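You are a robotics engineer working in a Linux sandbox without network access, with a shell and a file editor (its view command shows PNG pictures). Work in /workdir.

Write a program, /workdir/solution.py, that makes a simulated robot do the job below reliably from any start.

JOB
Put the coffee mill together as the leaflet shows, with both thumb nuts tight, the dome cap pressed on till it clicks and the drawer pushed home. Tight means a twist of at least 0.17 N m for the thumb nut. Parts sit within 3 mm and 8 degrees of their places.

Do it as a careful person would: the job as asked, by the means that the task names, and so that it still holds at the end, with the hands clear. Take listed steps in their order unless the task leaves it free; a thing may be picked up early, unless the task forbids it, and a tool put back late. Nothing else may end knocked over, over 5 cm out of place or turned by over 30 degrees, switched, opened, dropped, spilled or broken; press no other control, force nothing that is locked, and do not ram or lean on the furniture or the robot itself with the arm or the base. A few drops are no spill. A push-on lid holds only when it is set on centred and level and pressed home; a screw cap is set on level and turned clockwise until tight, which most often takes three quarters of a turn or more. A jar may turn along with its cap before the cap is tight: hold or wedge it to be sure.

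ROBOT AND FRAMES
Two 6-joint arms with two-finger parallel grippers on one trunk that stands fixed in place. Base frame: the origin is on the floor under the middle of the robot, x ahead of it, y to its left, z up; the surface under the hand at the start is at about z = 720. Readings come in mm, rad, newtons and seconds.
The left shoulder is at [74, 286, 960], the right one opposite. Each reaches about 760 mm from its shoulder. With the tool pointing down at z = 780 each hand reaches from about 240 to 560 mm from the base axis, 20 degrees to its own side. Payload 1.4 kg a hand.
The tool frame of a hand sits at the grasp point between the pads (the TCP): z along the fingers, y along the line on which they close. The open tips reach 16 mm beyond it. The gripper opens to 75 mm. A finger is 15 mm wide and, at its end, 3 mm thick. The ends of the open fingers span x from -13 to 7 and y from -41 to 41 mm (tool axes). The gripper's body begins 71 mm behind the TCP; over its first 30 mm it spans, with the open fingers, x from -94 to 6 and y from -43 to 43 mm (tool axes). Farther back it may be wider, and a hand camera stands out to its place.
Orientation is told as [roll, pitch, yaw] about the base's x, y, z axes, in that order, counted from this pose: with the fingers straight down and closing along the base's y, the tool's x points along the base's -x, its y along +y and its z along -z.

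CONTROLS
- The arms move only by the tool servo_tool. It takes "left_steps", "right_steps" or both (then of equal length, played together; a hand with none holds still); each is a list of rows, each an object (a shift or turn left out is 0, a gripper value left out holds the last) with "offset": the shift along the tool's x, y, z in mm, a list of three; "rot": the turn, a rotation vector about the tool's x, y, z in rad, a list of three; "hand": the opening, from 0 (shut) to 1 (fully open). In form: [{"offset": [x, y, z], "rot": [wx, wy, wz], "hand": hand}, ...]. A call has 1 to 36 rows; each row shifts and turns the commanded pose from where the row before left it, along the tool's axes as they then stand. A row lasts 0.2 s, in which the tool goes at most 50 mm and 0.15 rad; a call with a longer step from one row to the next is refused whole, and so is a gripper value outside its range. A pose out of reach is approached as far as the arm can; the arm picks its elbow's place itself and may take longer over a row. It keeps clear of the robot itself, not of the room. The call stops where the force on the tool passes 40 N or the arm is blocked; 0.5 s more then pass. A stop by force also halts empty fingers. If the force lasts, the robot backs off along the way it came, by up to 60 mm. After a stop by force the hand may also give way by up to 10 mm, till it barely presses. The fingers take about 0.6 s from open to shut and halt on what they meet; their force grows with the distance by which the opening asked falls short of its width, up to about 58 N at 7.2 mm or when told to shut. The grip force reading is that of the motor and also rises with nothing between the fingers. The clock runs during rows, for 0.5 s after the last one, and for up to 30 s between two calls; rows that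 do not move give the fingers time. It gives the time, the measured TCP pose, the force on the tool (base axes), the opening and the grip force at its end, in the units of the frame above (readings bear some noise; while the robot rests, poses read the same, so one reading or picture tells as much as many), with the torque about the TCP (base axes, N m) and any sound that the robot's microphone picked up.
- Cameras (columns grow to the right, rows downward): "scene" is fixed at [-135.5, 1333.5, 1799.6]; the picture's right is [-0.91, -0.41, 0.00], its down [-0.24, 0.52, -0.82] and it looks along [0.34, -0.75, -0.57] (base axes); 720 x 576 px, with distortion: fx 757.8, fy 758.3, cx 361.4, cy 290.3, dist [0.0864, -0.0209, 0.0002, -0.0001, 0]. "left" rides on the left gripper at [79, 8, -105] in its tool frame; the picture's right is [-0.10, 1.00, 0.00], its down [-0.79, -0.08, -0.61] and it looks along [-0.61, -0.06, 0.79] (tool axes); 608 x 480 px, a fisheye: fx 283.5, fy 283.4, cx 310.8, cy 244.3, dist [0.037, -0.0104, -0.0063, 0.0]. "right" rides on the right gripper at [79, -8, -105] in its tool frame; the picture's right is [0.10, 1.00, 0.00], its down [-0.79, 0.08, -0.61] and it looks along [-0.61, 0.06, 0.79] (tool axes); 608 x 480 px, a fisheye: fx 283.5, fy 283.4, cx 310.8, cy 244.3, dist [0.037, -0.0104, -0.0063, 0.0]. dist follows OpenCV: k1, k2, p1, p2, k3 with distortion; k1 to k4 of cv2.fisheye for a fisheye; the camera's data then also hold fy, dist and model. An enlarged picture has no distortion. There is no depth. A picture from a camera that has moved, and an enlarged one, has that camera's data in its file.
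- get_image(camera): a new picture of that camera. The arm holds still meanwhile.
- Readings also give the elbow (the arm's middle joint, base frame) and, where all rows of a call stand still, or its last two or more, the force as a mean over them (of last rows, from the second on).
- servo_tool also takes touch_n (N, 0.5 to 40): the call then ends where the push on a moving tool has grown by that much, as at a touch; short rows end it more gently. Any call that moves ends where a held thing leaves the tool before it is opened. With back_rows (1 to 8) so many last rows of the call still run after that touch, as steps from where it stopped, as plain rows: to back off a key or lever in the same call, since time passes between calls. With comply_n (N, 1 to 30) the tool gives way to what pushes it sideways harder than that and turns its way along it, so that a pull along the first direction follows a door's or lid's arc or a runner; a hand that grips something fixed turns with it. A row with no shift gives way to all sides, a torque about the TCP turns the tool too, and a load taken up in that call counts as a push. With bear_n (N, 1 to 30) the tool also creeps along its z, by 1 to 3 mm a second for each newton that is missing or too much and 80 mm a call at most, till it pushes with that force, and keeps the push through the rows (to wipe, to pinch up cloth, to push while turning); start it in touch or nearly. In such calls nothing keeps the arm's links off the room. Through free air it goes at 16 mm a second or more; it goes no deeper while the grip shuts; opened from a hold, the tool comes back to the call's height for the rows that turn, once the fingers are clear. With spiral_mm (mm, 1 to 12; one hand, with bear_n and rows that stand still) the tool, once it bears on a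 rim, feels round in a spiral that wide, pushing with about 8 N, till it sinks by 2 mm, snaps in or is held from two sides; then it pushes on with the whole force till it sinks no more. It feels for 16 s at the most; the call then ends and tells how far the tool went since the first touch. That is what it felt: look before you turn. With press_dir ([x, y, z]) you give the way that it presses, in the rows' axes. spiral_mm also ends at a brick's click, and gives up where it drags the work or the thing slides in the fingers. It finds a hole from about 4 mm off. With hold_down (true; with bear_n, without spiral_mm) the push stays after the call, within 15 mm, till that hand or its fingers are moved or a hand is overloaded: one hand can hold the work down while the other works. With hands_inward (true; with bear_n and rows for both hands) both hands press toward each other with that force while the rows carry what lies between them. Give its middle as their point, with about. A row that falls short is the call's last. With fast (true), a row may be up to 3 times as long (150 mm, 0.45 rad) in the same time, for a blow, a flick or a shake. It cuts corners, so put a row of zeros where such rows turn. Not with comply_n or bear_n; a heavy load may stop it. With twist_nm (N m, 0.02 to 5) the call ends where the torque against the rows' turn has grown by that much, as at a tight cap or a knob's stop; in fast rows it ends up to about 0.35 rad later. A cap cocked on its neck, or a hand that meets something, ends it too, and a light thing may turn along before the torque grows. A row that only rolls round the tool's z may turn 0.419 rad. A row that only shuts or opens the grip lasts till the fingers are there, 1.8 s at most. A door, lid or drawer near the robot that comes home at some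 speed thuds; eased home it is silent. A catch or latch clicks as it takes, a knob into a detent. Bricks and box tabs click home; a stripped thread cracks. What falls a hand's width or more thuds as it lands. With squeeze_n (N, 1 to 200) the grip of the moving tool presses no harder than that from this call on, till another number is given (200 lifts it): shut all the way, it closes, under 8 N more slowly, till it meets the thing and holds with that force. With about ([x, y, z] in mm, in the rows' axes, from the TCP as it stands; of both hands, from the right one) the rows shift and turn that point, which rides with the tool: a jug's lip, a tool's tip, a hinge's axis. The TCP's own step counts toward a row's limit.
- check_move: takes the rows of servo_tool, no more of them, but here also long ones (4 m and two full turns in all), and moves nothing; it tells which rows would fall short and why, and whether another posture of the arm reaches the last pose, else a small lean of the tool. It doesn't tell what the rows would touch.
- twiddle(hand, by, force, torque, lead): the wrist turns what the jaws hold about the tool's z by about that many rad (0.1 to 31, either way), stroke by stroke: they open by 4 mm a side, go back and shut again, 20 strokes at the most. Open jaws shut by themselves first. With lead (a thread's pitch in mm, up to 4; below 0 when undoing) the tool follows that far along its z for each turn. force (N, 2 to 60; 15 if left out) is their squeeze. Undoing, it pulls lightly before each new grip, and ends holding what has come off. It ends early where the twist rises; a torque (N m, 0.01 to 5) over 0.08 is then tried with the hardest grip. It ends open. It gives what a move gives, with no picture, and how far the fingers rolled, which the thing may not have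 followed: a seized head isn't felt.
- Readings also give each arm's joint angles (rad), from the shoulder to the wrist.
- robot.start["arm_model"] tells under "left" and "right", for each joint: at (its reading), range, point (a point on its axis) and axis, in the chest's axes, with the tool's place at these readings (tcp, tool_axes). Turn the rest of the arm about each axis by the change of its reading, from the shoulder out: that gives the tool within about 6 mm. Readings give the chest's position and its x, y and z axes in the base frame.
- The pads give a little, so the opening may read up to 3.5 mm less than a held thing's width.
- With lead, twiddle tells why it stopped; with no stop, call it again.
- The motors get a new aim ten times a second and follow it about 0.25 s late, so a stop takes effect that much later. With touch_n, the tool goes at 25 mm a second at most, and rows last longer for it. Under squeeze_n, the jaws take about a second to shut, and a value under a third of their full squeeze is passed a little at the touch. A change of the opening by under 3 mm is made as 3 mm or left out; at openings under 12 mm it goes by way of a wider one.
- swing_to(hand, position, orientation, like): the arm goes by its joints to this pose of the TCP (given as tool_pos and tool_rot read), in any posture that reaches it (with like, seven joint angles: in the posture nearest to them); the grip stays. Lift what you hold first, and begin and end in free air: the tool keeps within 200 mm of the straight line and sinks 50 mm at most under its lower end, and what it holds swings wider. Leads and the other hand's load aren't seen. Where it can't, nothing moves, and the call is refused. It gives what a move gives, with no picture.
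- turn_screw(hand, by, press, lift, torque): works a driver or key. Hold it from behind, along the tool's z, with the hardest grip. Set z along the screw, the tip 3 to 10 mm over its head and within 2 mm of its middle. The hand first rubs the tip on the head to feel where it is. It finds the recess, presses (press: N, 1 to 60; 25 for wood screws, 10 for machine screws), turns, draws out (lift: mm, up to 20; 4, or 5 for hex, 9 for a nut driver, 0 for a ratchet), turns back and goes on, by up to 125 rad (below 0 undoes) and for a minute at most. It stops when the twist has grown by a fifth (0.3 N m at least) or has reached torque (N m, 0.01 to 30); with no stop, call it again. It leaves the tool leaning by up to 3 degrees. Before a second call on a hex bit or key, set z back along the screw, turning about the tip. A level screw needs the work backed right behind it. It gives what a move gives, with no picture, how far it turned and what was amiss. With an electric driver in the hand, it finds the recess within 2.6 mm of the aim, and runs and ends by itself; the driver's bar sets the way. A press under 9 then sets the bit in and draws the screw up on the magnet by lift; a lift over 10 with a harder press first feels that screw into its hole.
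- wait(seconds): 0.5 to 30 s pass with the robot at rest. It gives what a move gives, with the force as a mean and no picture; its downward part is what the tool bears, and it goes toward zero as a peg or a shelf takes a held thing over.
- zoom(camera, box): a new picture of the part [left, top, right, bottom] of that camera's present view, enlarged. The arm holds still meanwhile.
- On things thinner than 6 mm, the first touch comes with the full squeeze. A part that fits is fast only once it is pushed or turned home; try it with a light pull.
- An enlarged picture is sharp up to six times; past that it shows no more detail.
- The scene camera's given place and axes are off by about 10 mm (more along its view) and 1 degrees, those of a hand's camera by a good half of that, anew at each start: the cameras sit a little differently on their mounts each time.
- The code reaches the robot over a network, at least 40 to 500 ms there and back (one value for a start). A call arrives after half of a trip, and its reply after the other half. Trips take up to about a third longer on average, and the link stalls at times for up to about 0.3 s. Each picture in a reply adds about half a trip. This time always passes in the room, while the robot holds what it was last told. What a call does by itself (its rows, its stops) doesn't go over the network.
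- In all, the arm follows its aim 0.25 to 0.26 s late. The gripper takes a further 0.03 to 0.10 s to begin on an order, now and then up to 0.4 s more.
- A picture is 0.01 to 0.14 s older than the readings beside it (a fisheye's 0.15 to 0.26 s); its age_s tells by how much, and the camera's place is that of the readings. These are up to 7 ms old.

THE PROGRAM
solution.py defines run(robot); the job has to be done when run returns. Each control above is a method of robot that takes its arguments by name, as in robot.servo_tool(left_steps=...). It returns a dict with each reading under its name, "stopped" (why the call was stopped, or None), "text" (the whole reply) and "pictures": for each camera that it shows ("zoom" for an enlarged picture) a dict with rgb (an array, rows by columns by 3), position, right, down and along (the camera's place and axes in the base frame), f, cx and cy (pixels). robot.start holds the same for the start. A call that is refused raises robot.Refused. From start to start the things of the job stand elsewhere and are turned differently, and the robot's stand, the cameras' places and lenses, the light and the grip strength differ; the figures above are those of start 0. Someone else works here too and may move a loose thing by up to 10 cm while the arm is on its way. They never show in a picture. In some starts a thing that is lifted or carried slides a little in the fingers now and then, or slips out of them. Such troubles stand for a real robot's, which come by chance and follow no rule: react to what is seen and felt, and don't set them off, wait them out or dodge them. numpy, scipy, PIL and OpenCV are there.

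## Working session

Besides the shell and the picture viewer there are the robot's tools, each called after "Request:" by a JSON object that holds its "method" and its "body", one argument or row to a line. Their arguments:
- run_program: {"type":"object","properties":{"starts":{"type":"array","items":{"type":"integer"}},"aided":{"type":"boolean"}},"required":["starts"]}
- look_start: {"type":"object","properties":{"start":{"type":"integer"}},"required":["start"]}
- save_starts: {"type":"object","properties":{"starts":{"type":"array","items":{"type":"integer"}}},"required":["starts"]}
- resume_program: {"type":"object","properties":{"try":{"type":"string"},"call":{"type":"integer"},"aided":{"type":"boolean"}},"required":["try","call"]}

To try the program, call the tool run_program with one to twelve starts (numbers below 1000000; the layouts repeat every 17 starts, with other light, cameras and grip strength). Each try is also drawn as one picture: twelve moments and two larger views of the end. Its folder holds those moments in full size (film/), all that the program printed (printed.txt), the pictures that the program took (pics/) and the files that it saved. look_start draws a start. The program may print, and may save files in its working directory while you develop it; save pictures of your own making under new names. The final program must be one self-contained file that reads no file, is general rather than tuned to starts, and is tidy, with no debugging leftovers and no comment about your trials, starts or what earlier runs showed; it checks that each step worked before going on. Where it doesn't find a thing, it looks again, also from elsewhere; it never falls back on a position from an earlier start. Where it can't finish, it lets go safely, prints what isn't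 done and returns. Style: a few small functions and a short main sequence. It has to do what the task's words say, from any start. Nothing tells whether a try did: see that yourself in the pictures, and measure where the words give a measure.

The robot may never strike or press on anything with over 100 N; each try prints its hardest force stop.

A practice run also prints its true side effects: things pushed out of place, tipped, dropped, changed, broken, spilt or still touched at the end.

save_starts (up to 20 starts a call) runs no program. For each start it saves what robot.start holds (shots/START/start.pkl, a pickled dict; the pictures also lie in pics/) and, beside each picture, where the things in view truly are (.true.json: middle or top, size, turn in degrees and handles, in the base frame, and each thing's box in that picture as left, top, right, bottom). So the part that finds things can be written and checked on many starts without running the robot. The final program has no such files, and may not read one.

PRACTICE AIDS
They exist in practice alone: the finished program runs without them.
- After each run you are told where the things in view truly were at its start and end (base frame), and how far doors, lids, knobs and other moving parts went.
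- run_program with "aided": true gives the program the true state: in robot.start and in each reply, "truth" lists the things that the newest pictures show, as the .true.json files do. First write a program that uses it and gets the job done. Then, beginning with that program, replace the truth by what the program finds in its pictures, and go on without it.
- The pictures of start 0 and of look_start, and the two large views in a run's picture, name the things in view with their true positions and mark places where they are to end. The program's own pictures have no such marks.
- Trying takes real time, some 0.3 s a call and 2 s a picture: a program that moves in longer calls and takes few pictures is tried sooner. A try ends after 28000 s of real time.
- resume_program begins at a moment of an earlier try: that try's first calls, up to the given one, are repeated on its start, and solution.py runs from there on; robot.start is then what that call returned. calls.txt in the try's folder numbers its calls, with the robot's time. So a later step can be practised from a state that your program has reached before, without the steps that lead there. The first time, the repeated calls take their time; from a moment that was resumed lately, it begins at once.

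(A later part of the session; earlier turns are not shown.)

```bash
cd /workdir && ls && wc -l src/*.py && cat tools/mk.sh
```

```text
old
pics
runs
shots
solution.py
src
start0
tools
v
  123 src/a_geo.py
   96 src/b_shapes.py
   55 src/base.py
  151 src/c_vision.py
  205 src/d_arm.py
  116 src/e_plan.py
  191 src/f_parts.py
  111 src/g_work.py
  157 src/h_find.py
  173 src/i_hand.py
  254 src/j_steps.py
  116 src/k_job.py
  140 src/v0.py
   80 src/z_dev.py
 1968 total
#!/bin/bash
# dev build: all modules + dev hooks + given extra files
cd /workdir; cat src/[a-y]_*.py src/z_dev.py "$@" > solution.py; python -c "import ast;ast.parse(open('solution.py').read())"
```

```bash
cd /workdir && cat src/a_geo.py src/b_shapes.py src/c_vision.py
```

```text
"""Puts the coffee mill together. Lengths are in mm and angles in rad.

Poses are given in the bench frame: its origin is the middle of the case's top, x points away
from the drawer's opening and z up.
"""
import copy
from collections import namedtuple

import cv2
import numpy as np
from scipy.optimize import least_squares
from scipy.spatial.transform import Rotation

inv = np.linalg.inv
X, Y, Z = np.eye(3)
DOWN = np.diag([-1., 1., -1.])
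RNG = np.random.default_rng(0)


class Trouble(Exception):
    """A step that did not work out."""


class Moved(Trouble):
    """A part that is not where it was thought to be."""

    def __init__(self, part):
        super().__init__(f'the {part.name} is not where it was')
        self.part = part


# ---------------------------------------------------------------- geometry

def length(v):
    return np.linalg.norm(v, axis=-1)


def unit(v):
    return v / (length(v)[..., None] + 1e-12)


def turn(v):
    v = np.asarray(v, float)
    return Rotation.from_rotvec(v.reshape(-1, 3)).as_matrix().reshape(v.shape + (3,))


def pose(p=(0, 0, 0), R=np.eye(3)):
    T = np.zeros(np.broadcast_shapes(np.shape(p)[:-1], np.shape(R)[:-2]) + (4, 4))
    T[..., :3, :3], T[..., :3, 3], T[..., 3, 3] = R, p, 1
    return T


def spin(axis, angle):
    return pose(R=turn(np.multiply.outer(angle, axis)))


def lifted(T, height):
    return pose(np.multiply.outer(height, Z)) @ T


def turned(T, angle, centre):
    """T turned about the vertical through centre."""
    return pose(centre) @ spin(Z, angle) @ pose(-centre) @ T


def tool(p, yaw=0., tilt=0.):
    """A tool pose whose fingers lean from straight down toward the heading yaw."""
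    return pose(p) @ spin(Z, yaw) @ spin(Y, -np.asarray(tilt)) @ pose(R=DOWN)


def apply(T, P):
    return P @ np.swapaxes(T[..., :3, :3], -1, -2) + (T[..., None, :3, 3] if np.ndim(P) > 1 else T[..., :3, 3])


def nudge(T, d):
    return pose(T[:3, 3] + d[:3], turn(d[3:]) @ T[:3, :3])


def diff(T, T0):
    """The shift and rotation vector that nudge T0 to T."""
    return np.r_[T[:3, 3] - T0[:3, 3], Rotation.from_matrix(T[:3, :3] @ T0[:3, :3].T).as_rotvec()]


def lean(T):
    return np.arccos(np.clip(T[..., 2, 2], -1, 1))


def heading(T):
    return np.arctan2(T[..., 1, 0] - T[..., 0, 1], T[..., 0, 0] + T[..., 1, 1])


def circle(count):
    return np.arange(count) * 2 * np.pi / count


# ---------------------------------------------------------------- arm kinematics

SHOULDER, UPPER, FORE, WRIST = 20, 264, 252.3, 74
TCP = pose([-43.5, 0, -166.6], DOWN)
LIMITS = np.array([[-2., 2.], [-1.53, 2.05], [.3, 2.6], [-4.43, -1.37], [-1.4, 1.4], [-2.05, 2.05]])


def forward(q):
    """The tool pose for joint angles q, from the arm's foot axis at shoulder height."""
    links = [(0 * Z, Z), (SHOULDER * X, Y), (UPPER * Z, Y), (FORE * Z, Y), (-WRIST * Z, X), (0 * Z, Z)]
    T = np.eye(4)
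    for k, (link, axis) in enumerate(links):
        T = T @ pose(link) @ spin(axis, q[..., k])
    return T @ TCP


def joints(T):
    """The inverse of forward. The elbow's angle is 0 where T is out of reach."""
    W = T @ inv(TCP)
    x, y, z = np.moveaxis(W[..., :3, 3], -1, 0)
    swivel = np.arctan2(y, x)
    M = spin(Z, -swivel) @ W
    pitch = np.arctan2(M[..., 0, 2], M[..., 2, 2])
    r, z = np.hypot(x, y) - SHOULDER + WRIST * np.sin(pitch), z + WRIST * np.cos(pitch)
    elbow = np.arccos(np.clip((r * r + z * z - UPPER ** 2 - FORE ** 2) / (2 * UPPER * FORE), -1, 1))
    shoulder = np.arctan2(r, z) - np.arctan2(FORE * np.sin(elbow), UPPER + FORE * np.cos(elbow))
    return np.stack([swivel, shoulder, elbow, pitch - shoulder - elbow,
                     np.arcsin(np.clip(-M[..., 1, 2], -1, 1)), np.arctan2(M[..., 1, 0], M[..., 1, 1])], -1)


# ---------------------------------------------------------------- shapes
# A solid is a stack of rings of points, as an array (ring, point, xyz).

def lathe(profile, at=np.eye(4), sides=32):
    a, k = circle(sides), 1 + (np.pi / sides) ** 2 / 2
    return apply(at, np.array([np.c_[r * k * np.cos(a), r * k * np.sin(a), np.full(sides, z)] for r, z in profile]))


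def frame(profile, at=(0, 0, 0)):
    return np.array([[(x, y, z), (-x, y, z), (-x, -y, z), (x, -y, z)] for x, y, z in profile], float) + at


def box(x0, x1, y0, y1, z0, z1):
    x, y = (x1 - x0) / 2, (y1 - y0) / 2
    return frame([(0, 0, z0), (x, y, z0), (x, y, z1), (0, 0, z1)], (x0 + x, y0 + y, 0))


def rod(r, z0, z1, at):
    return lathe([(0, z0), (r, z0), (r, z1), (0, z1)], pose(at), 20)


def tube(inner, outer, z0, z1):
    return lathe([(inner, z0), (outer, z0), (outer, z1), (inner, z1), (inner, z0)])


def surface(solids, step):
    """Points all over the solids, about step apart."""
    points = []
    for g in solids:
        h = np.roll(g, -1, 1)
        for a, b, c, d in np.stack([g[:-1], h[:-1], g[1:], h[1:]], 2).reshape(-1, 4, 3):
            s = np.linspace(0, 1, 2 + int(max(length(b - a), length(d - c)) / step))[:, None]
            t = np.linspace(0, 1, 2 + int(max(length(c - a), length(d - b)) / step))[:, None, None]
            points.append(((1 - t) * (a + s * (b - a)) + t * (c + s * (d - c))).reshape(-1, 3))
    points = np.concatenate(points)
    return points[np.unique(np.round(points / step * 1.3), axis=0, return_index=True)[1]]


class Shape:
    """Triangles that hide things, and points along the edges that may show in a picture."""

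    def __init__(self, solids, step, least=25):
        self.solids, self.step, self.least = solids, step, least
        triangles, edges = [], []
        for g in solids:
            h = np.roll(g, -1, 1)
            n = unit(np.cross(h[1:] - g[:-1], g[1:] - h[:-1]))
            triangles += [np.stack([g[:-1], h[:-1], h[1:]], 2), np.stack([g[:-1], h[1:], g[1:]], 2)]
            edges += [np.stack([g[1:-1], h[1:-1], n[:-1], n[1:]], 2), np.stack([g[:-1], g[1:], n, np.roll(n, 1, 1)], 2)]
            if np.allclose(g[0], g[-1]):
                edges.append(np.stack([g[0], h[0], n[-1], n[0]], 1))
        self.triangles = np.concatenate([t.reshape(-1, 3, 3) for t in triangles])
        edges = np.concatenate([e.reshape(-1, 4, 3) for e in edges])
        span = edges[:, 1] - edges[:, 0]
        bent = (length(span) > 1e-6) & ((edges[:, 2] * edges[:, 3]).sum(1) < .9999)
        counts = np.maximum(1, np.round(length(span) / step)).astype(int) * bent
        i = np.repeat(np.arange(len(edges)), counts)
        along = (np.arange(len(i)) - (np.cumsum(counts) - counts)[i] + .5) / counts[i]
        self.points = edges[i, 0] + along[:, None] * span[i]
        self.tangents, self.normals = unit(span[i]), edges[i, 2:]
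        self.weights = np.minimum(1, length(span[i]) / counts[i] / step)
        self.sharp = (self.normals[:, 0] * self.normals[:, 1]).sum(1) < .8

    def hides(self, T, eye, P):
        corners = apply(T, self.triangles) - eye
        corners = corners[np.linalg.det(corners) < -1e-3]
        if not len(corners) or not len(P):
            return np.zeros(len(P), bool)
        mix = inv(corners).transpose(2, 0, 1).reshape(-1, 3).astype(np.float32) @ (P - eye).T.astype(np.float32)
        mix = mix.reshape(3, len(corners), -1)
        return ((mix.min(0) > 0) & (mix.sum(0) > 1 + .6 / length(P - eye))).any(0)


TABLE, BOARD = -85.3, -73.3
BOARD_EDGES = (-145, 75, -355, 355)
STUDS = np.array([[54.15, -54.15, 0.], [-54.15, 54.15, 0.]])
FRONT = spin(Y, -np.pi / 2)
CASE = [frame([(0, 0, -17.6), (67.5, 67.5, -17.6), (67.5, 67.5, 0), (23.1, 23.1, 0), (23.1, 23.1, -17.4), (0, 0, -17.4)]),
        box(-67.25, 67.25, -67.25, 67.25, BOARD, -66.6), box(-52.3, 52.7, -54.3, 54.3, -66.6, -17.6),
        apply(pose([-52.4, 0, -45.15]) @ FRONT, frame([(21.47, 43.8, 0), (21.45, 43.78, 0), (21.45, 43.78, -.3)])),
        box(-67.8, -67.5, -21.1, 21.1, -15, -2.9), lathe([(3, -17.4), (3, .8), (1.5, 2.3), (0, 2.3)], sides=16),
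        *[lathe([(2.85, 0), (2.85, 16.2), (1.85, 17.2), (0, 17.2)], pose(stud), 16) for stud in STUDS]]
BENCH = Shape(CASE + [box(*BOARD_EDGES, TABLE, BOARD)], 4, least=150)


def fingers(gap):
    sections = [(-69, -98, 8, 4.8, 28.5), (-62.6, -77, 8, 4.8, 27.4), (-12.3, -29, 6.7, .6, 7.6),
                (15.2, -5.4, 6.5, 0, 2.8), (16, -4.4, 5.7, .7, .8)]
    g = np.array([[(x1, y1, z), (x0, y1, z), (x0, y0, z), (x1, y0, z)] for z, x0, x1, y0, y1 in sections]) + gap / 2 * Y
    g = np.r_[g[:1] * 0 + g[0].mean(0), g, g[-1:] * 0 + g[-1].mean(0)]
    return [g, (g * [1, -1, 1])[:, ::-1]]


PALM = [box(-98, 8, -45, 45, -100, -69), rod(32, -200, -100, (-43.5, 0, 0))]


# ---------------------------------------------------------------- fitting shapes to pictures

FAINT = .065


class View:
    """A picture and the place of the camera that took it."""

    def __init__(self, picture, place):
        self.rgb, self.place, self.cache = picture['rgb'], place, {}
        self.focus, self.centre = picture['f'], np.array([picture['cx'], picture['cy']])
        self.fisheye = picture['dist'] if picture.get('model') == 'fisheye' else None
        self.size = np.array(self.rgb.shape[1::-1])
        log = np.log(self.rgb.astype(np.float32) + 60)
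        self.tones = cv2.GaussianBlur(2 * log - log.mean(2, keepdims=True), (0, 0), .9)

    def moved(self, T):
        view = copy.copy(self)
        view.place = T @ self.place
        return view

    def project(self, P):
        c = (P - self.place[:3, 3]) @ self.place[:3, :3]
        if self.fisheye is None:
            return c[..., :2] / np.maximum(c[..., 2:], 1e-3) * self.focus + self.centre
        a = np.arctan2(length(c[..., :2]), c[..., 2])[..., None]
        a = a * np.polyval([*self.fisheye[::-1], 1], np.minimum(a, 1.4) ** 2)
        return unit(c[..., :2]) * a * self.focus + self.centre

    def holds(self, u, border=3):
        return ((u > border) & (u < self.size - border)).all(-1)

    def contour(self, shape, T, others=()):
        """The shape's edge points that show: their indices, places, pixels and normals in the picture."""
        eye = self.place[:3, 3]
        front = ((apply(inv(T), eye) - shape.points)[:, None] * shape.normals).sum(2) > 0
        i = np.flatnonzero((front[:, 0] != front[:, 1]) | (shape.sharp & front[:, 0]))
        i = i[self.holds(self.project(apply(T, shape.points[i])))]
        for other, place in [*others, (shape, T)]:
            i = i[~other.hides(place, eye, apply(T, shape.points[i]))]
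        P = apply(T, shape.points[i])
        u = self.project(P)
        return i, P, u, unit(self.project(P + .1 * shape.tangents[i] @ T[:3, :3].T) - u)[:, ::-1] * [1, -1]

    def flow(self, P, centre):
        """How the pixels of P move with each shift, and with each turn about centre."""
        moves = [.01 * d + 0 * P for d in np.eye(3)] + [1e-4 * np.cross(d, P - centre) for d in np.eye(3)]
        return (self.project(P + np.array(moves)) - self.project(P)) / np.repeat([.01, 1e-4], 3)[:, None, None]

    def edges_across(self, u, normals, reach):
        """Offsets and strengths of the picture's edges along the normals at u."""
        step = max(1, reach / 12)
        offsets = np.arange(-14, 15) * step
        line = u[:, None] + offsets[:, None] * normals[:, None]
        tones = 0
        for side in (-2, 0, 2):
            q = (line + side * step * normals[:, None, ::-1] * [1, -1]).astype(np.float32)
            tones = tones + cv2.remap(self.tones, q, None, cv2.INTER_LINEAR, borderMode=cv2.BORDER_REPLICATE) / 3
        slope = length(tones[:, 2:] - tones[:, :-2])
        a, b, c = slope[:, :-2], slope[:, 1:-1], slope[:, 2:]
        peak = np.clip(.5 * (a - c) / np.minimum(a - 2 * b + c, -1e-6), -.5, .5)
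        return offsets[2:-2] + step * peak, b * ((b > a) & (b >= c))

    def edge_maps(self, cell):
        """For eight directions, how near each cell of the picture is to an edge of that direction."""
        if not self.cache:
            gx, gy = (cv2.Sobel(self.tones, cv2.CV_32F, k, 1 - k) / 4 for k in (1, 0))
            xx, xy, yy = (gx * gx).sum(2), (gx * gy).sum(2), (gy * gy).sum(2)
            power = xx + yy + 1e-9
            self.cache[0] = [(np.maximum(0, (np.cos(a) * (xx - yy) + 2 * np.sin(a) * xy) / power) ** 3
                              * power / (power + (1.5 * FAINT) ** 2)).astype(np.float32) for a in circle(8)]
        if cell not in self.cache:
            maps = np.array([cv2.GaussianBlur(cv2.dilate(m, np.ones((cell + 1, cell + 1)))[::cell, ::cell], (0, 0), .8)
                             for m in self.cache[0]])
            maps -= .6 * maps.mean(0)
            maps[:, [0, -1]] = maps[:, :, [0, -1]] = .05
            self.cache[cell] = maps
        return self.cache[cell]


def nearest_edge(offsets, strengths, expected, width):
    merit = strengths ** 3 / (strengths ** 3 + FAINT ** 3) * (1 + .3 * np.log1p(strengths / FAINT))
    merit = merit / (1 + ((offsets - expected[:, None]) / width) ** 2) ** 2
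    best = np.arange(len(merit)), merit.argmax(1)
    return offsets[best], merit[best]


def refine(sights, T, sigma, prior=None, reaches=(12, 6, 4)):
    """Pulls T onto the edges in sights, a list of (view, shape, others). Gives T and the share of edges met."""
    prior, stiffness, score = T if prior is None else prior, np.diag(1 / np.square(sigma)), 0
    for reach in reaches:
        rows = []
        for view, shape, others in sights:
            i, P, u, normals = view.contour(shape, T, others)
            if len(i) >= 5:
                rows.append(((view.flow(P, T[:3, 3]) * normals).sum(2).T, shape.weights[i],
                             *view.edges_across(u, normals, reach)))
        if not rows:
            return T, 0
        J, weights, offsets, strengths = map(np.concatenate, zip(*rows))
        d = np.zeros(6)
        for width in reach * np.array([.8, .6, .45, .35, .25]):
            y, w = nearest_edge(offsets, strengths, J @ d, width)
            w = w * weights / width ** 2
            d = np.linalg.solve(J.T * w @ J + stiffness, J.T * w @ y - stiffness @ diff(T, prior))
        T = nudge(T, d)
        met = nearest_edge(offsets, np.minimum(strengths, 2 * FAINT), J @ d, 2.5)[1] / 1.18
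        score = met @ weights / max(weights.sum(), shape.least)
    return T, score


def search(view, shape, guesses, sigma, others, keep, count):
    """The most promising poses round the guesses, each with the guess it came from."""
    outlines = []
    for T in guesses:
        i, P, u, normals = view.contour(shape, T, others)
        if len(i) >= 10:
            total = np.cumsum(shape.weights[i])
            k = np.searchsorted(total, np.linspace(0, total[-1], 122)[1:-1])
            flow = view.flow(P[k], T[:3, 3]) * np.array(sigma)[:, None, None]
            direction = np.round(np.arctan2(normals[k, 1], normals[k, 0]) / np.pi * 8).astype(int) % 8
            outlines.append((T, u[k], flow.astype(np.float32), direction))
    if not outlines:
        return []
    spread = np.median(length(outlines[0][2]), axis=1) + 1e-6
    first = int(np.clip(2 ** np.round(np.log2(spread.max() / 5)), 2, 16))
    seeds, width, count = [(k, np.zeros(6)) for k in range(len(outlines))], 1, max(300, count // len(outlines))
    for cell in (first, max(2, first // 2), max(2, first // 4)):
        maps, found = view.edge_maps(cell), []
        for k, seed in seeds:
            _, u, flow, direction = outlines[k]
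            z = np.r_[[seed], seed + width * RNG.standard_normal((count, 6))].astype(np.float32)
            q = np.clip(((u + np.tensordot(z, flow, 1)) / cell + .5).astype(int), 0, np.array(maps.shape[:0:-1]) - 1)
            merit = maps[direction, q[..., 1], q[..., 0]].mean(1) - .002 * (z * z).sum(1)
            found += [(merit[j], k, z[j]) for j in np.argsort(-merit)[:40]]
        seeds = []
        for _, k, z in sorted(found, key=lambda entry: -entry[0]):
            if len(seeds) < 16 and all(k != k1 or length(np.tensordot(z - z1, outlines[k][2], 1)).mean() > 1.5 * cell
                                       for k1, z1 in seeds):
                seeds.append((k, z))
        width, count = np.minimum(.6, .8 * cell / spread), 250
    return [(nudge(outlines[k][0], z * sigma), outlines[k][0]) for k, z in seeds[:keep]]


def fit(view, shape, guesses, sigma, others=(), keep=4, count=4000):
    """The pose within about sigma of one of the guesses that matches the view best, and its score."""
    results = [refine([(view, shape, others)], T, sigma, guess)
               for T, guess in search(view, shape, guesses, sigma, others, keep, count)]
    return max(results, key=lambda result: result[1], default=(guesses[0], 0))
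```

```bash
cd /workdir && cat src/d_arm.py src/e_plan.py
```

```text
# ---------------------------------------------------------------- the arms

OPEN, FIRM = 75., 200
STIFFNESS = np.array([80, 80, 80, 10, 10, 10]) * 1e3
EVERY, LEVEL = np.ones(6), np.array([1, 1, 0, 1, 1, 1])
ERROR_SIZES = np.r_[np.full(6, .04), 300, 300, 10, np.full(3, .01)]


def camera_place(picture):
    return pose(picture['position'], np.c_[picture['right'], picture['down'], picture['along']])


def between(A, B, step, angle=.1):
    """Poses along the straight way from A to B."""
    d = diff(B, A)
    count = int(max(1, np.ceil(length(d[:3]) / step), np.ceil(length(d[3:]) / angle)))
    return np.array([nudge(A, d * k / count) for k in range(1, count + 1)])


def lead(q, force):
    """How far the soft joints have to be commanded beyond q for the tool to exert that force."""
    shifts = forward(q[..., None, :] + 1e-5 * np.eye(6))[..., :3, 3] - forward(q)[..., None, :3, 3]
    return (shifts * force[..., None, :]).sum(-1) / 1e-5 / STIFFNESS


class Arm:
    """One arm with its camera. It learns its joint offsets, its foot's place and its camera's turn from the bench."""

    def __init__(self, robot, side):
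        self.robot, self.side, self.reply = robot, side, dict(robot.start)
        self.sign = 1 if side == 'left' else -1
        self.foot = np.array([60, 300 * self.sign, 960.])
        self.errors = np.r_[np.zeros(6), self.foot - [550, 0, 805], np.zeros(3)]
        self.expected = self.errors.copy()
        picture = robot.start['pictures'][side]
        self.lens = inv(self.raw()) @ camera_place(picture)
        self.fisheye = View(picture, np.eye(4))
        self.sightings = []
        self.reset()
        self.lost = False

    def reset(self):
        """aim is what the motors were told, goal what was meant by it: they differ by the bias and the force's lead."""
        self.aim, self.goal, self.lost = self.raw(), joints(pose(-self.foot) @ self.raw()), True
        self.force, self.bias, self.applied = np.zeros(3), np.zeros(6), np.zeros(9)

    def call(self, name, **arguments):
        reply = getattr(self.robot, name)(**arguments)
        self.reply.update(reply)
        return reply

    def read(self, name):
        return np.array(self.reply[f'{self.side}_{name}'], float)

    def raw(self):
        return pose(self.read('tool_pos'), Rotation.from_euler('xyz', self.read('tool_rot')).as_matrix() @ DOWN)

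    def gap(self):
        return float(self.read('finger_gap'))

    def angles(self):
        return joints(pose(-self.foot) @ self.raw()) + self.errors[:6]

    def forward(self, q):
        return pose(self.errors[6:9]) @ forward(q)

    def joints(self, T):
        return joints(pose(-self.errors[6:9]) @ T)

    def room(self, T):
        """How far each joint is from its limits at T."""
        q = self.joints(T) - self.errors[:6]
        return np.minimum(q - LIMITS[:, 0], LIMITS[:, 1] - q)

    def reaches(self, T):
        return self.room(T).min(-1) > 0

    def pose(self):
        return self.forward(self.angles())

    def camera(self):
        """The camera's place in the tool frame."""
        return pose(R=turn(self.errors[9:])) @ self.lens

    def body(self):
        return Shape(fingers(self.gap()), 50), self.pose()

    def aimed(self):
        return self.forward(self.goal + self.errors[:6])

    def play(self, poses, gap=None, **options):
        """Commands the poses, one row each. Gives why it stopped early, if it did."""
        extras = np.linspace(self.applied, np.r_[self.force, self.bias], len(poses) + 1)[1:]
        q = self.joints(np.array([nudge(T, extra[3:]) for T, extra in zip(poses, extras)]))
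        aims = [self.aim, *(pose(self.foot) @ forward(q + lead(q, extras[:, :3]) - self.errors[:6]))]
        aims = np.concatenate([[self.aim], *(between(A, B, 48, .145) for A, B in zip(aims, aims[1:]))])
        steps = [diff(step, np.eye(4)) for step in inv(aims[:-1]) @ aims[1:]]
        rows = [{'offset': d[:3].tolist(), 'rot': d[3:].tolist()} for d in steps]
        if gap is not None:
            rows[0]['hand'] = float(np.clip(gap / OPEN, 0, 1))
        for k in range(0, len(rows), 36):
            stopped = self.servo(rows[k:k + 36], **options)
            if stopped:
                return stopped
        self.aim, self.goal, self.applied = aims[-1], self.joints(poses[-1]) - self.errors[:6], extras[-1]

    def servo(self, rows, **options):
        stopped = self.call('servo_tool', **{self.side + '_steps': rows}, **options)['stopped']
        if stopped:
            self.reset()
        return stopped

    def go(self, *poses, step=10, gap=None):
        """Commands straight lines through the poses."""
        corners = [self.aimed(), *poses]
        if self.play(np.concatenate([between(A, B, step) for A, B in zip(corners, corners[1:])]), gap):
            raise Trouble('the hand met something')

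    def trim(self, axes=EVERY):
        """Adds what the soft joints left of the last move to the bias, along those axes."""
        self.bias = self.bias + .75 * np.multiply(axes, diff(self.aimed(), self.pose()))

    def settle(self, T, within=.8, tries=5, height=None):
        """Goes straight to T and trims till it is within so much of it, and within height of its height."""
        height = height or 1.6 * within
        for k in range(tries + 1):
            error = diff(T, self.pose())
            level = abs(error[2]) < height
            if level and length(error[:2]) < within and length(error[3:]) < .015 * max(1, within):
                return True
            if k == tries or length(self.bias[:3]) > 25:
                return False
            if length(diff(T, self.aimed())[:3]) < 4:
                self.trim(LEVEL if level else EVERY)
            self.go(T, step=np.clip(length(error[:3]) / 3, 3, 12))

    def relax(self):
        """Stops pressing."""
        self.force, self.bias = np.zeros(3), np.clip(self.bias, -3, 3) * LEVEL
        self.go(self.pose())

    def resync(self):
        """A stop leaves the commanded pose unknown. A swing on the spot, in free air, sets it anew."""
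        T = self.aim
        angles = Rotation.from_matrix(T[:3, :3] @ DOWN).as_euler('xyz')
        self.call('swing_to', hand=self.side, position=T[:3, 3].tolist(), orientation=angles.tolist(),
                  like=[*self.read('joint angles').tolist()])
        self.lost = False

    def grip(self, gap, squeeze=FIRM):
        self.servo([{'hand': float(np.clip(gap / OPEN, 0, 1))}], squeeze_n=squeeze)

    def look(self, centre=None, radius=0):
        """The whole fisheye picture, or an enlarged one of a ball round centre."""
        place = self.pose() @ self.camera()
        if centre is None:
            reply = self.call('get_image', camera=self.side)
        else:
            wide = self.fisheye.moved(place)
            half = max(75, radius * wide.focus / length(centre - place[:3, 3]))
            middle = np.clip(wide.project(centre), half, wide.size - half)
            corners = np.clip([middle - half, middle + half], 0, wide.size)
            reply = self.call('zoom', camera=self.side, box=corners.ravel().astype(int).tolist())
        return View(list(reply['pictures'].values())[0], self.pose() @ self.camera())

    def calibrate_camera(self):
        """Finds how the camera sits on the hand from pictures of the fingers."""
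        sights = []
        for gap in (25, OPEN):
            self.grip(gap)
            view = self.look(self.pose()[:3, 3], 62).moved(inv(self.pose()))
            sights.append((view, Shape(fingers(self.gap()), 2), ()))
        sigma = (7, 5, 8, .01, .01, .01)
        starts = [T for view, shape, _ in sights for T, _ in search(view, shape, [np.eye(4)], sigma, (), 4, 20000)]
        T, score = max((refine(sights, T, sigma, np.eye(4), (18, 12, 6, 4)) for T in starts), key=lambda r: r[1])
        if score > .55:
            self.lens = inv(T) @ self.lens
        return score > .55

    def find_bench(self, covers=()):
        """Looks at the bench and corrects the arm's idea of where it is."""
        view = self.look()
        guesses, sigma = [np.eye(4)], (4, 4, 4, .015, .015, .015)
        if len(self.sightings) < 3:
            sigma = (20, 20, 12, .04, .04, .05)
        if not self.sightings:
            guesses = [pose([x, y, 0]) for x in range(-100, 101, 40) for y in range(-140, 141, 40)]
        T, score = fit(view, BENCH, guesses, sigma, [self.body(), *covers], 6, 6000 * len(guesses[:8]))
        if score > .55:
            self.learn(inv(T) @ view.place)
        return score > .55

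    def learn(self, camera):
        self.sightings.append((joints(pose(-self.foot) @ self.raw()), camera))
        q, cameras = map(np.array, zip(*self.sightings))

        def misfits(e):
            D = pose(e[6:9]) @ forward(q + e[:6]) @ pose(R=turn(e[9:])) @ self.lens @ inv(cameras)
            return np.c_[D[:, :3, 3] / 1.2, Rotation.from_matrix(D[:, :3, :3]).as_rotvec() / .005]

        self.errors = least_squares(lambda e: np.r_[misfits(e).ravel(), (e - self.expected) / ERROR_SIZES],
                                    self.errors, loss='soft_l1', f_scale=2, x_scale=np.minimum(ERROR_SIZES, 10)).x
        return length(misfits(self.errors)[:, :3]) * 1.2


# ---------------------------------------------------------------- planning

CELL, CORNER, CELLS = 2., np.array([-640., -760.]), (500, 760)
MARGINS, CROWDING = (1.5, 4, 8, 14), np.array([np.inf, 2, 1, .4])
SLACK, LOOSE = 12, 6
FINGER_POINTS = surface(fingers(0), 6)
FINGER_POINTS = np.r_[FINGER_POINTS[FINGER_POINTS[:, 2] > -24], surface(fingers(0), 12)]
PALM_POINTS = surface([box(-101, 11, -48, 48, -100, -67), rod(36, -190, -100, (-43.5, 0, 0))], 16)
CAMERA_POINTS = surface([box(-14, 14, -14, 14, -27, 2)], 14)
CASE_POINTS = surface(CASE, 1.5)


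def hand_points(gap, camera=None):
    """Points on the hand and its camera, in the tool frame, each with the height it has to keep clear."""
    points = np.r_[FINGER_POINTS + np.outer(np.where(FINGER_POINTS[:, 1] < 0, -gap / 2, gap / 2), Y), PALM_POINTS]
    if camera is not None:
        housing = apply(camera, CAMERA_POINTS)
        points = np.r_[points, housing, np.linspace(housing.mean(0), [0, 0, -140], 10)]
    return points, .6 + .06 * np.maximum(0, length(points - 16 * Z) - gap / 2 - 15)


def cells(P):
    return tuple(np.moveaxis(np.clip(((P[..., :2] - CORNER) / CELL + .5).astype(int), 0, np.array(CELLS) - 1), -1, 0))


def disc(radius):
    k = np.arange(-int(radius + .5), int(radius + .5) + 1)
    return (np.hypot(k[:, None], k) <= radius + .3).astype(np.uint8)


def cell_places():
    return np.moveaxis(np.indices(CELLS), 0, -1) * CELL + CORNER


def within(P, edges):
    return (P[..., 0] >= edges[0]) & (P[..., 0] <= edges[1]) & (P[..., 1] >= edges[2]) & (P[..., 1] <= edges[3])


def ground(P):
    """The height of the bare bench under P."""
    return np.where(within(P, BOARD_EDGES), BOARD, TABLE)


def grounded(part, T):
    """T, raised or lowered until the part touches the bare bench."""
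    P = apply(T, part.points)
    return lifted(T, (ground(P) - P[:, 2]).max())


class Terrain:
    """The height of everything on the bench, widened by each of the margins."""

    def __init__(self, heights, points):
        self.heights = heights.astype(np.float32)
        np.maximum.at(self.heights, cells(points), points[:, 2])
        self.widened = np.stack([cv2.dilate(self.heights, disc(m / CELL)) for m in MARGINS], -1)

    def crowding(self, T, points, clear):
        """A cost for each pose by how near the points come to anything: infinite where they hit."""
        costs = [np.zeros(0)]
        for some in np.array_split(T, 1 + len(T) // 500):
            P = apply(some, points)
            near = (self.widened[cells(P)] > (P[..., 2] - clear)[..., None]).any(1)
            costs.append(np.where(near, CROWDING, 0).sum(1))
        return np.concatenate(costs)


def strain(arm, T):
    """A cost for each tool pose by how far it leans and how near the joints are to their limits."""
    room, tilt = arm.room(T), np.pi - lean(T)
    cost = 12 * (np.maximum(0, .4 - room) ** 2).sum(-1) + 3 * np.maximum(0, tilt - .35) ** 2
    return np.where((room.min(-1) > 0) & (tilt < 1.25), cost, np.inf)


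def effort(arm, terrain, T, gaps, start):
    """The cost of having the hand at each of the poses T, opened by gaps, when it comes from start."""
    cost, gaps = strain(arm, T) + strain(arm, start), np.broadcast_to(gaps, T.shape[:-2])
    for gap in np.unique(gaps):
        i = np.isfinite(cost) & (gaps == gap)
        cost[i] += terrain.crowding(T[i], *hand_points(gap, arm.camera()))
    return cost


def route(arm, terrain, T, gap, load):
    """A free way to T in three legs of tool poses: up, across and down. The load is points that ride with the tool."""
    points, clear = hand_points(gap, arm.camera())
    points, clear = np.r_[points, load], np.r_[clear, np.zeros(len(load))]
    start, ways = arm.pose(), []
    for height in range(-60, 221, 20):
        stops = arm.joints(np.array([start, *(drawn_in(arm, lifted(E, max(0, height - E[2, 3]))) for E in (start, T)), T]))
        legs = [arm.forward(np.linspace(a, b, 2 + int(np.abs(b - a) @ [40, 40, 28, 16, 16, 12]))[1:])
                for a, b in zip(stops, stops[1:])]
        cost = np.minimum(terrain.crowding(legs[1], points, clear + 20), 30).sum() + .01 * height
        ways.append((cost, legs))
        if cost < 2.5:
            break
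    return min(ways, key=lambda entry: entry[0])[1]


def drawn_in(arm, T):
    """T, moved toward the shoulder as far as it takes to reach it."""
    options = pose(np.outer(np.arange(0, 200, 8), unit((arm.errors[6:9] - T[:3, 3]) * [1, 1, 0]))) @ T
    return options[np.argmax(arm.reaches(options))]


def paced(way, start):
    """Thins a dense way out to rows that speed up and slow down gently."""
    way = np.r_[[start], way]
    steps = np.array([diff(B, A) for A, B in zip(way, way[1:])])
    total = np.r_[0, np.cumsum(np.maximum(length(steps[:, :3]) / 44, length(steps[:, 3:]) / .135) + 1e-6)]
    count = int(total[-1]) + 4
    speeds = np.minimum(1, np.minimum(np.arange(1, count + 1), np.arange(count, 0, -1)) / 3)
    marks = np.interp(np.cumsum(speeds) / speeds.sum() * total[-1], total, np.arange(len(way)))
    return [nudge(way[k], steps[k] * (mark - k)) for mark, k in zip(marks, np.minimum(marks.astype(int), len(steps) - 1))]
```

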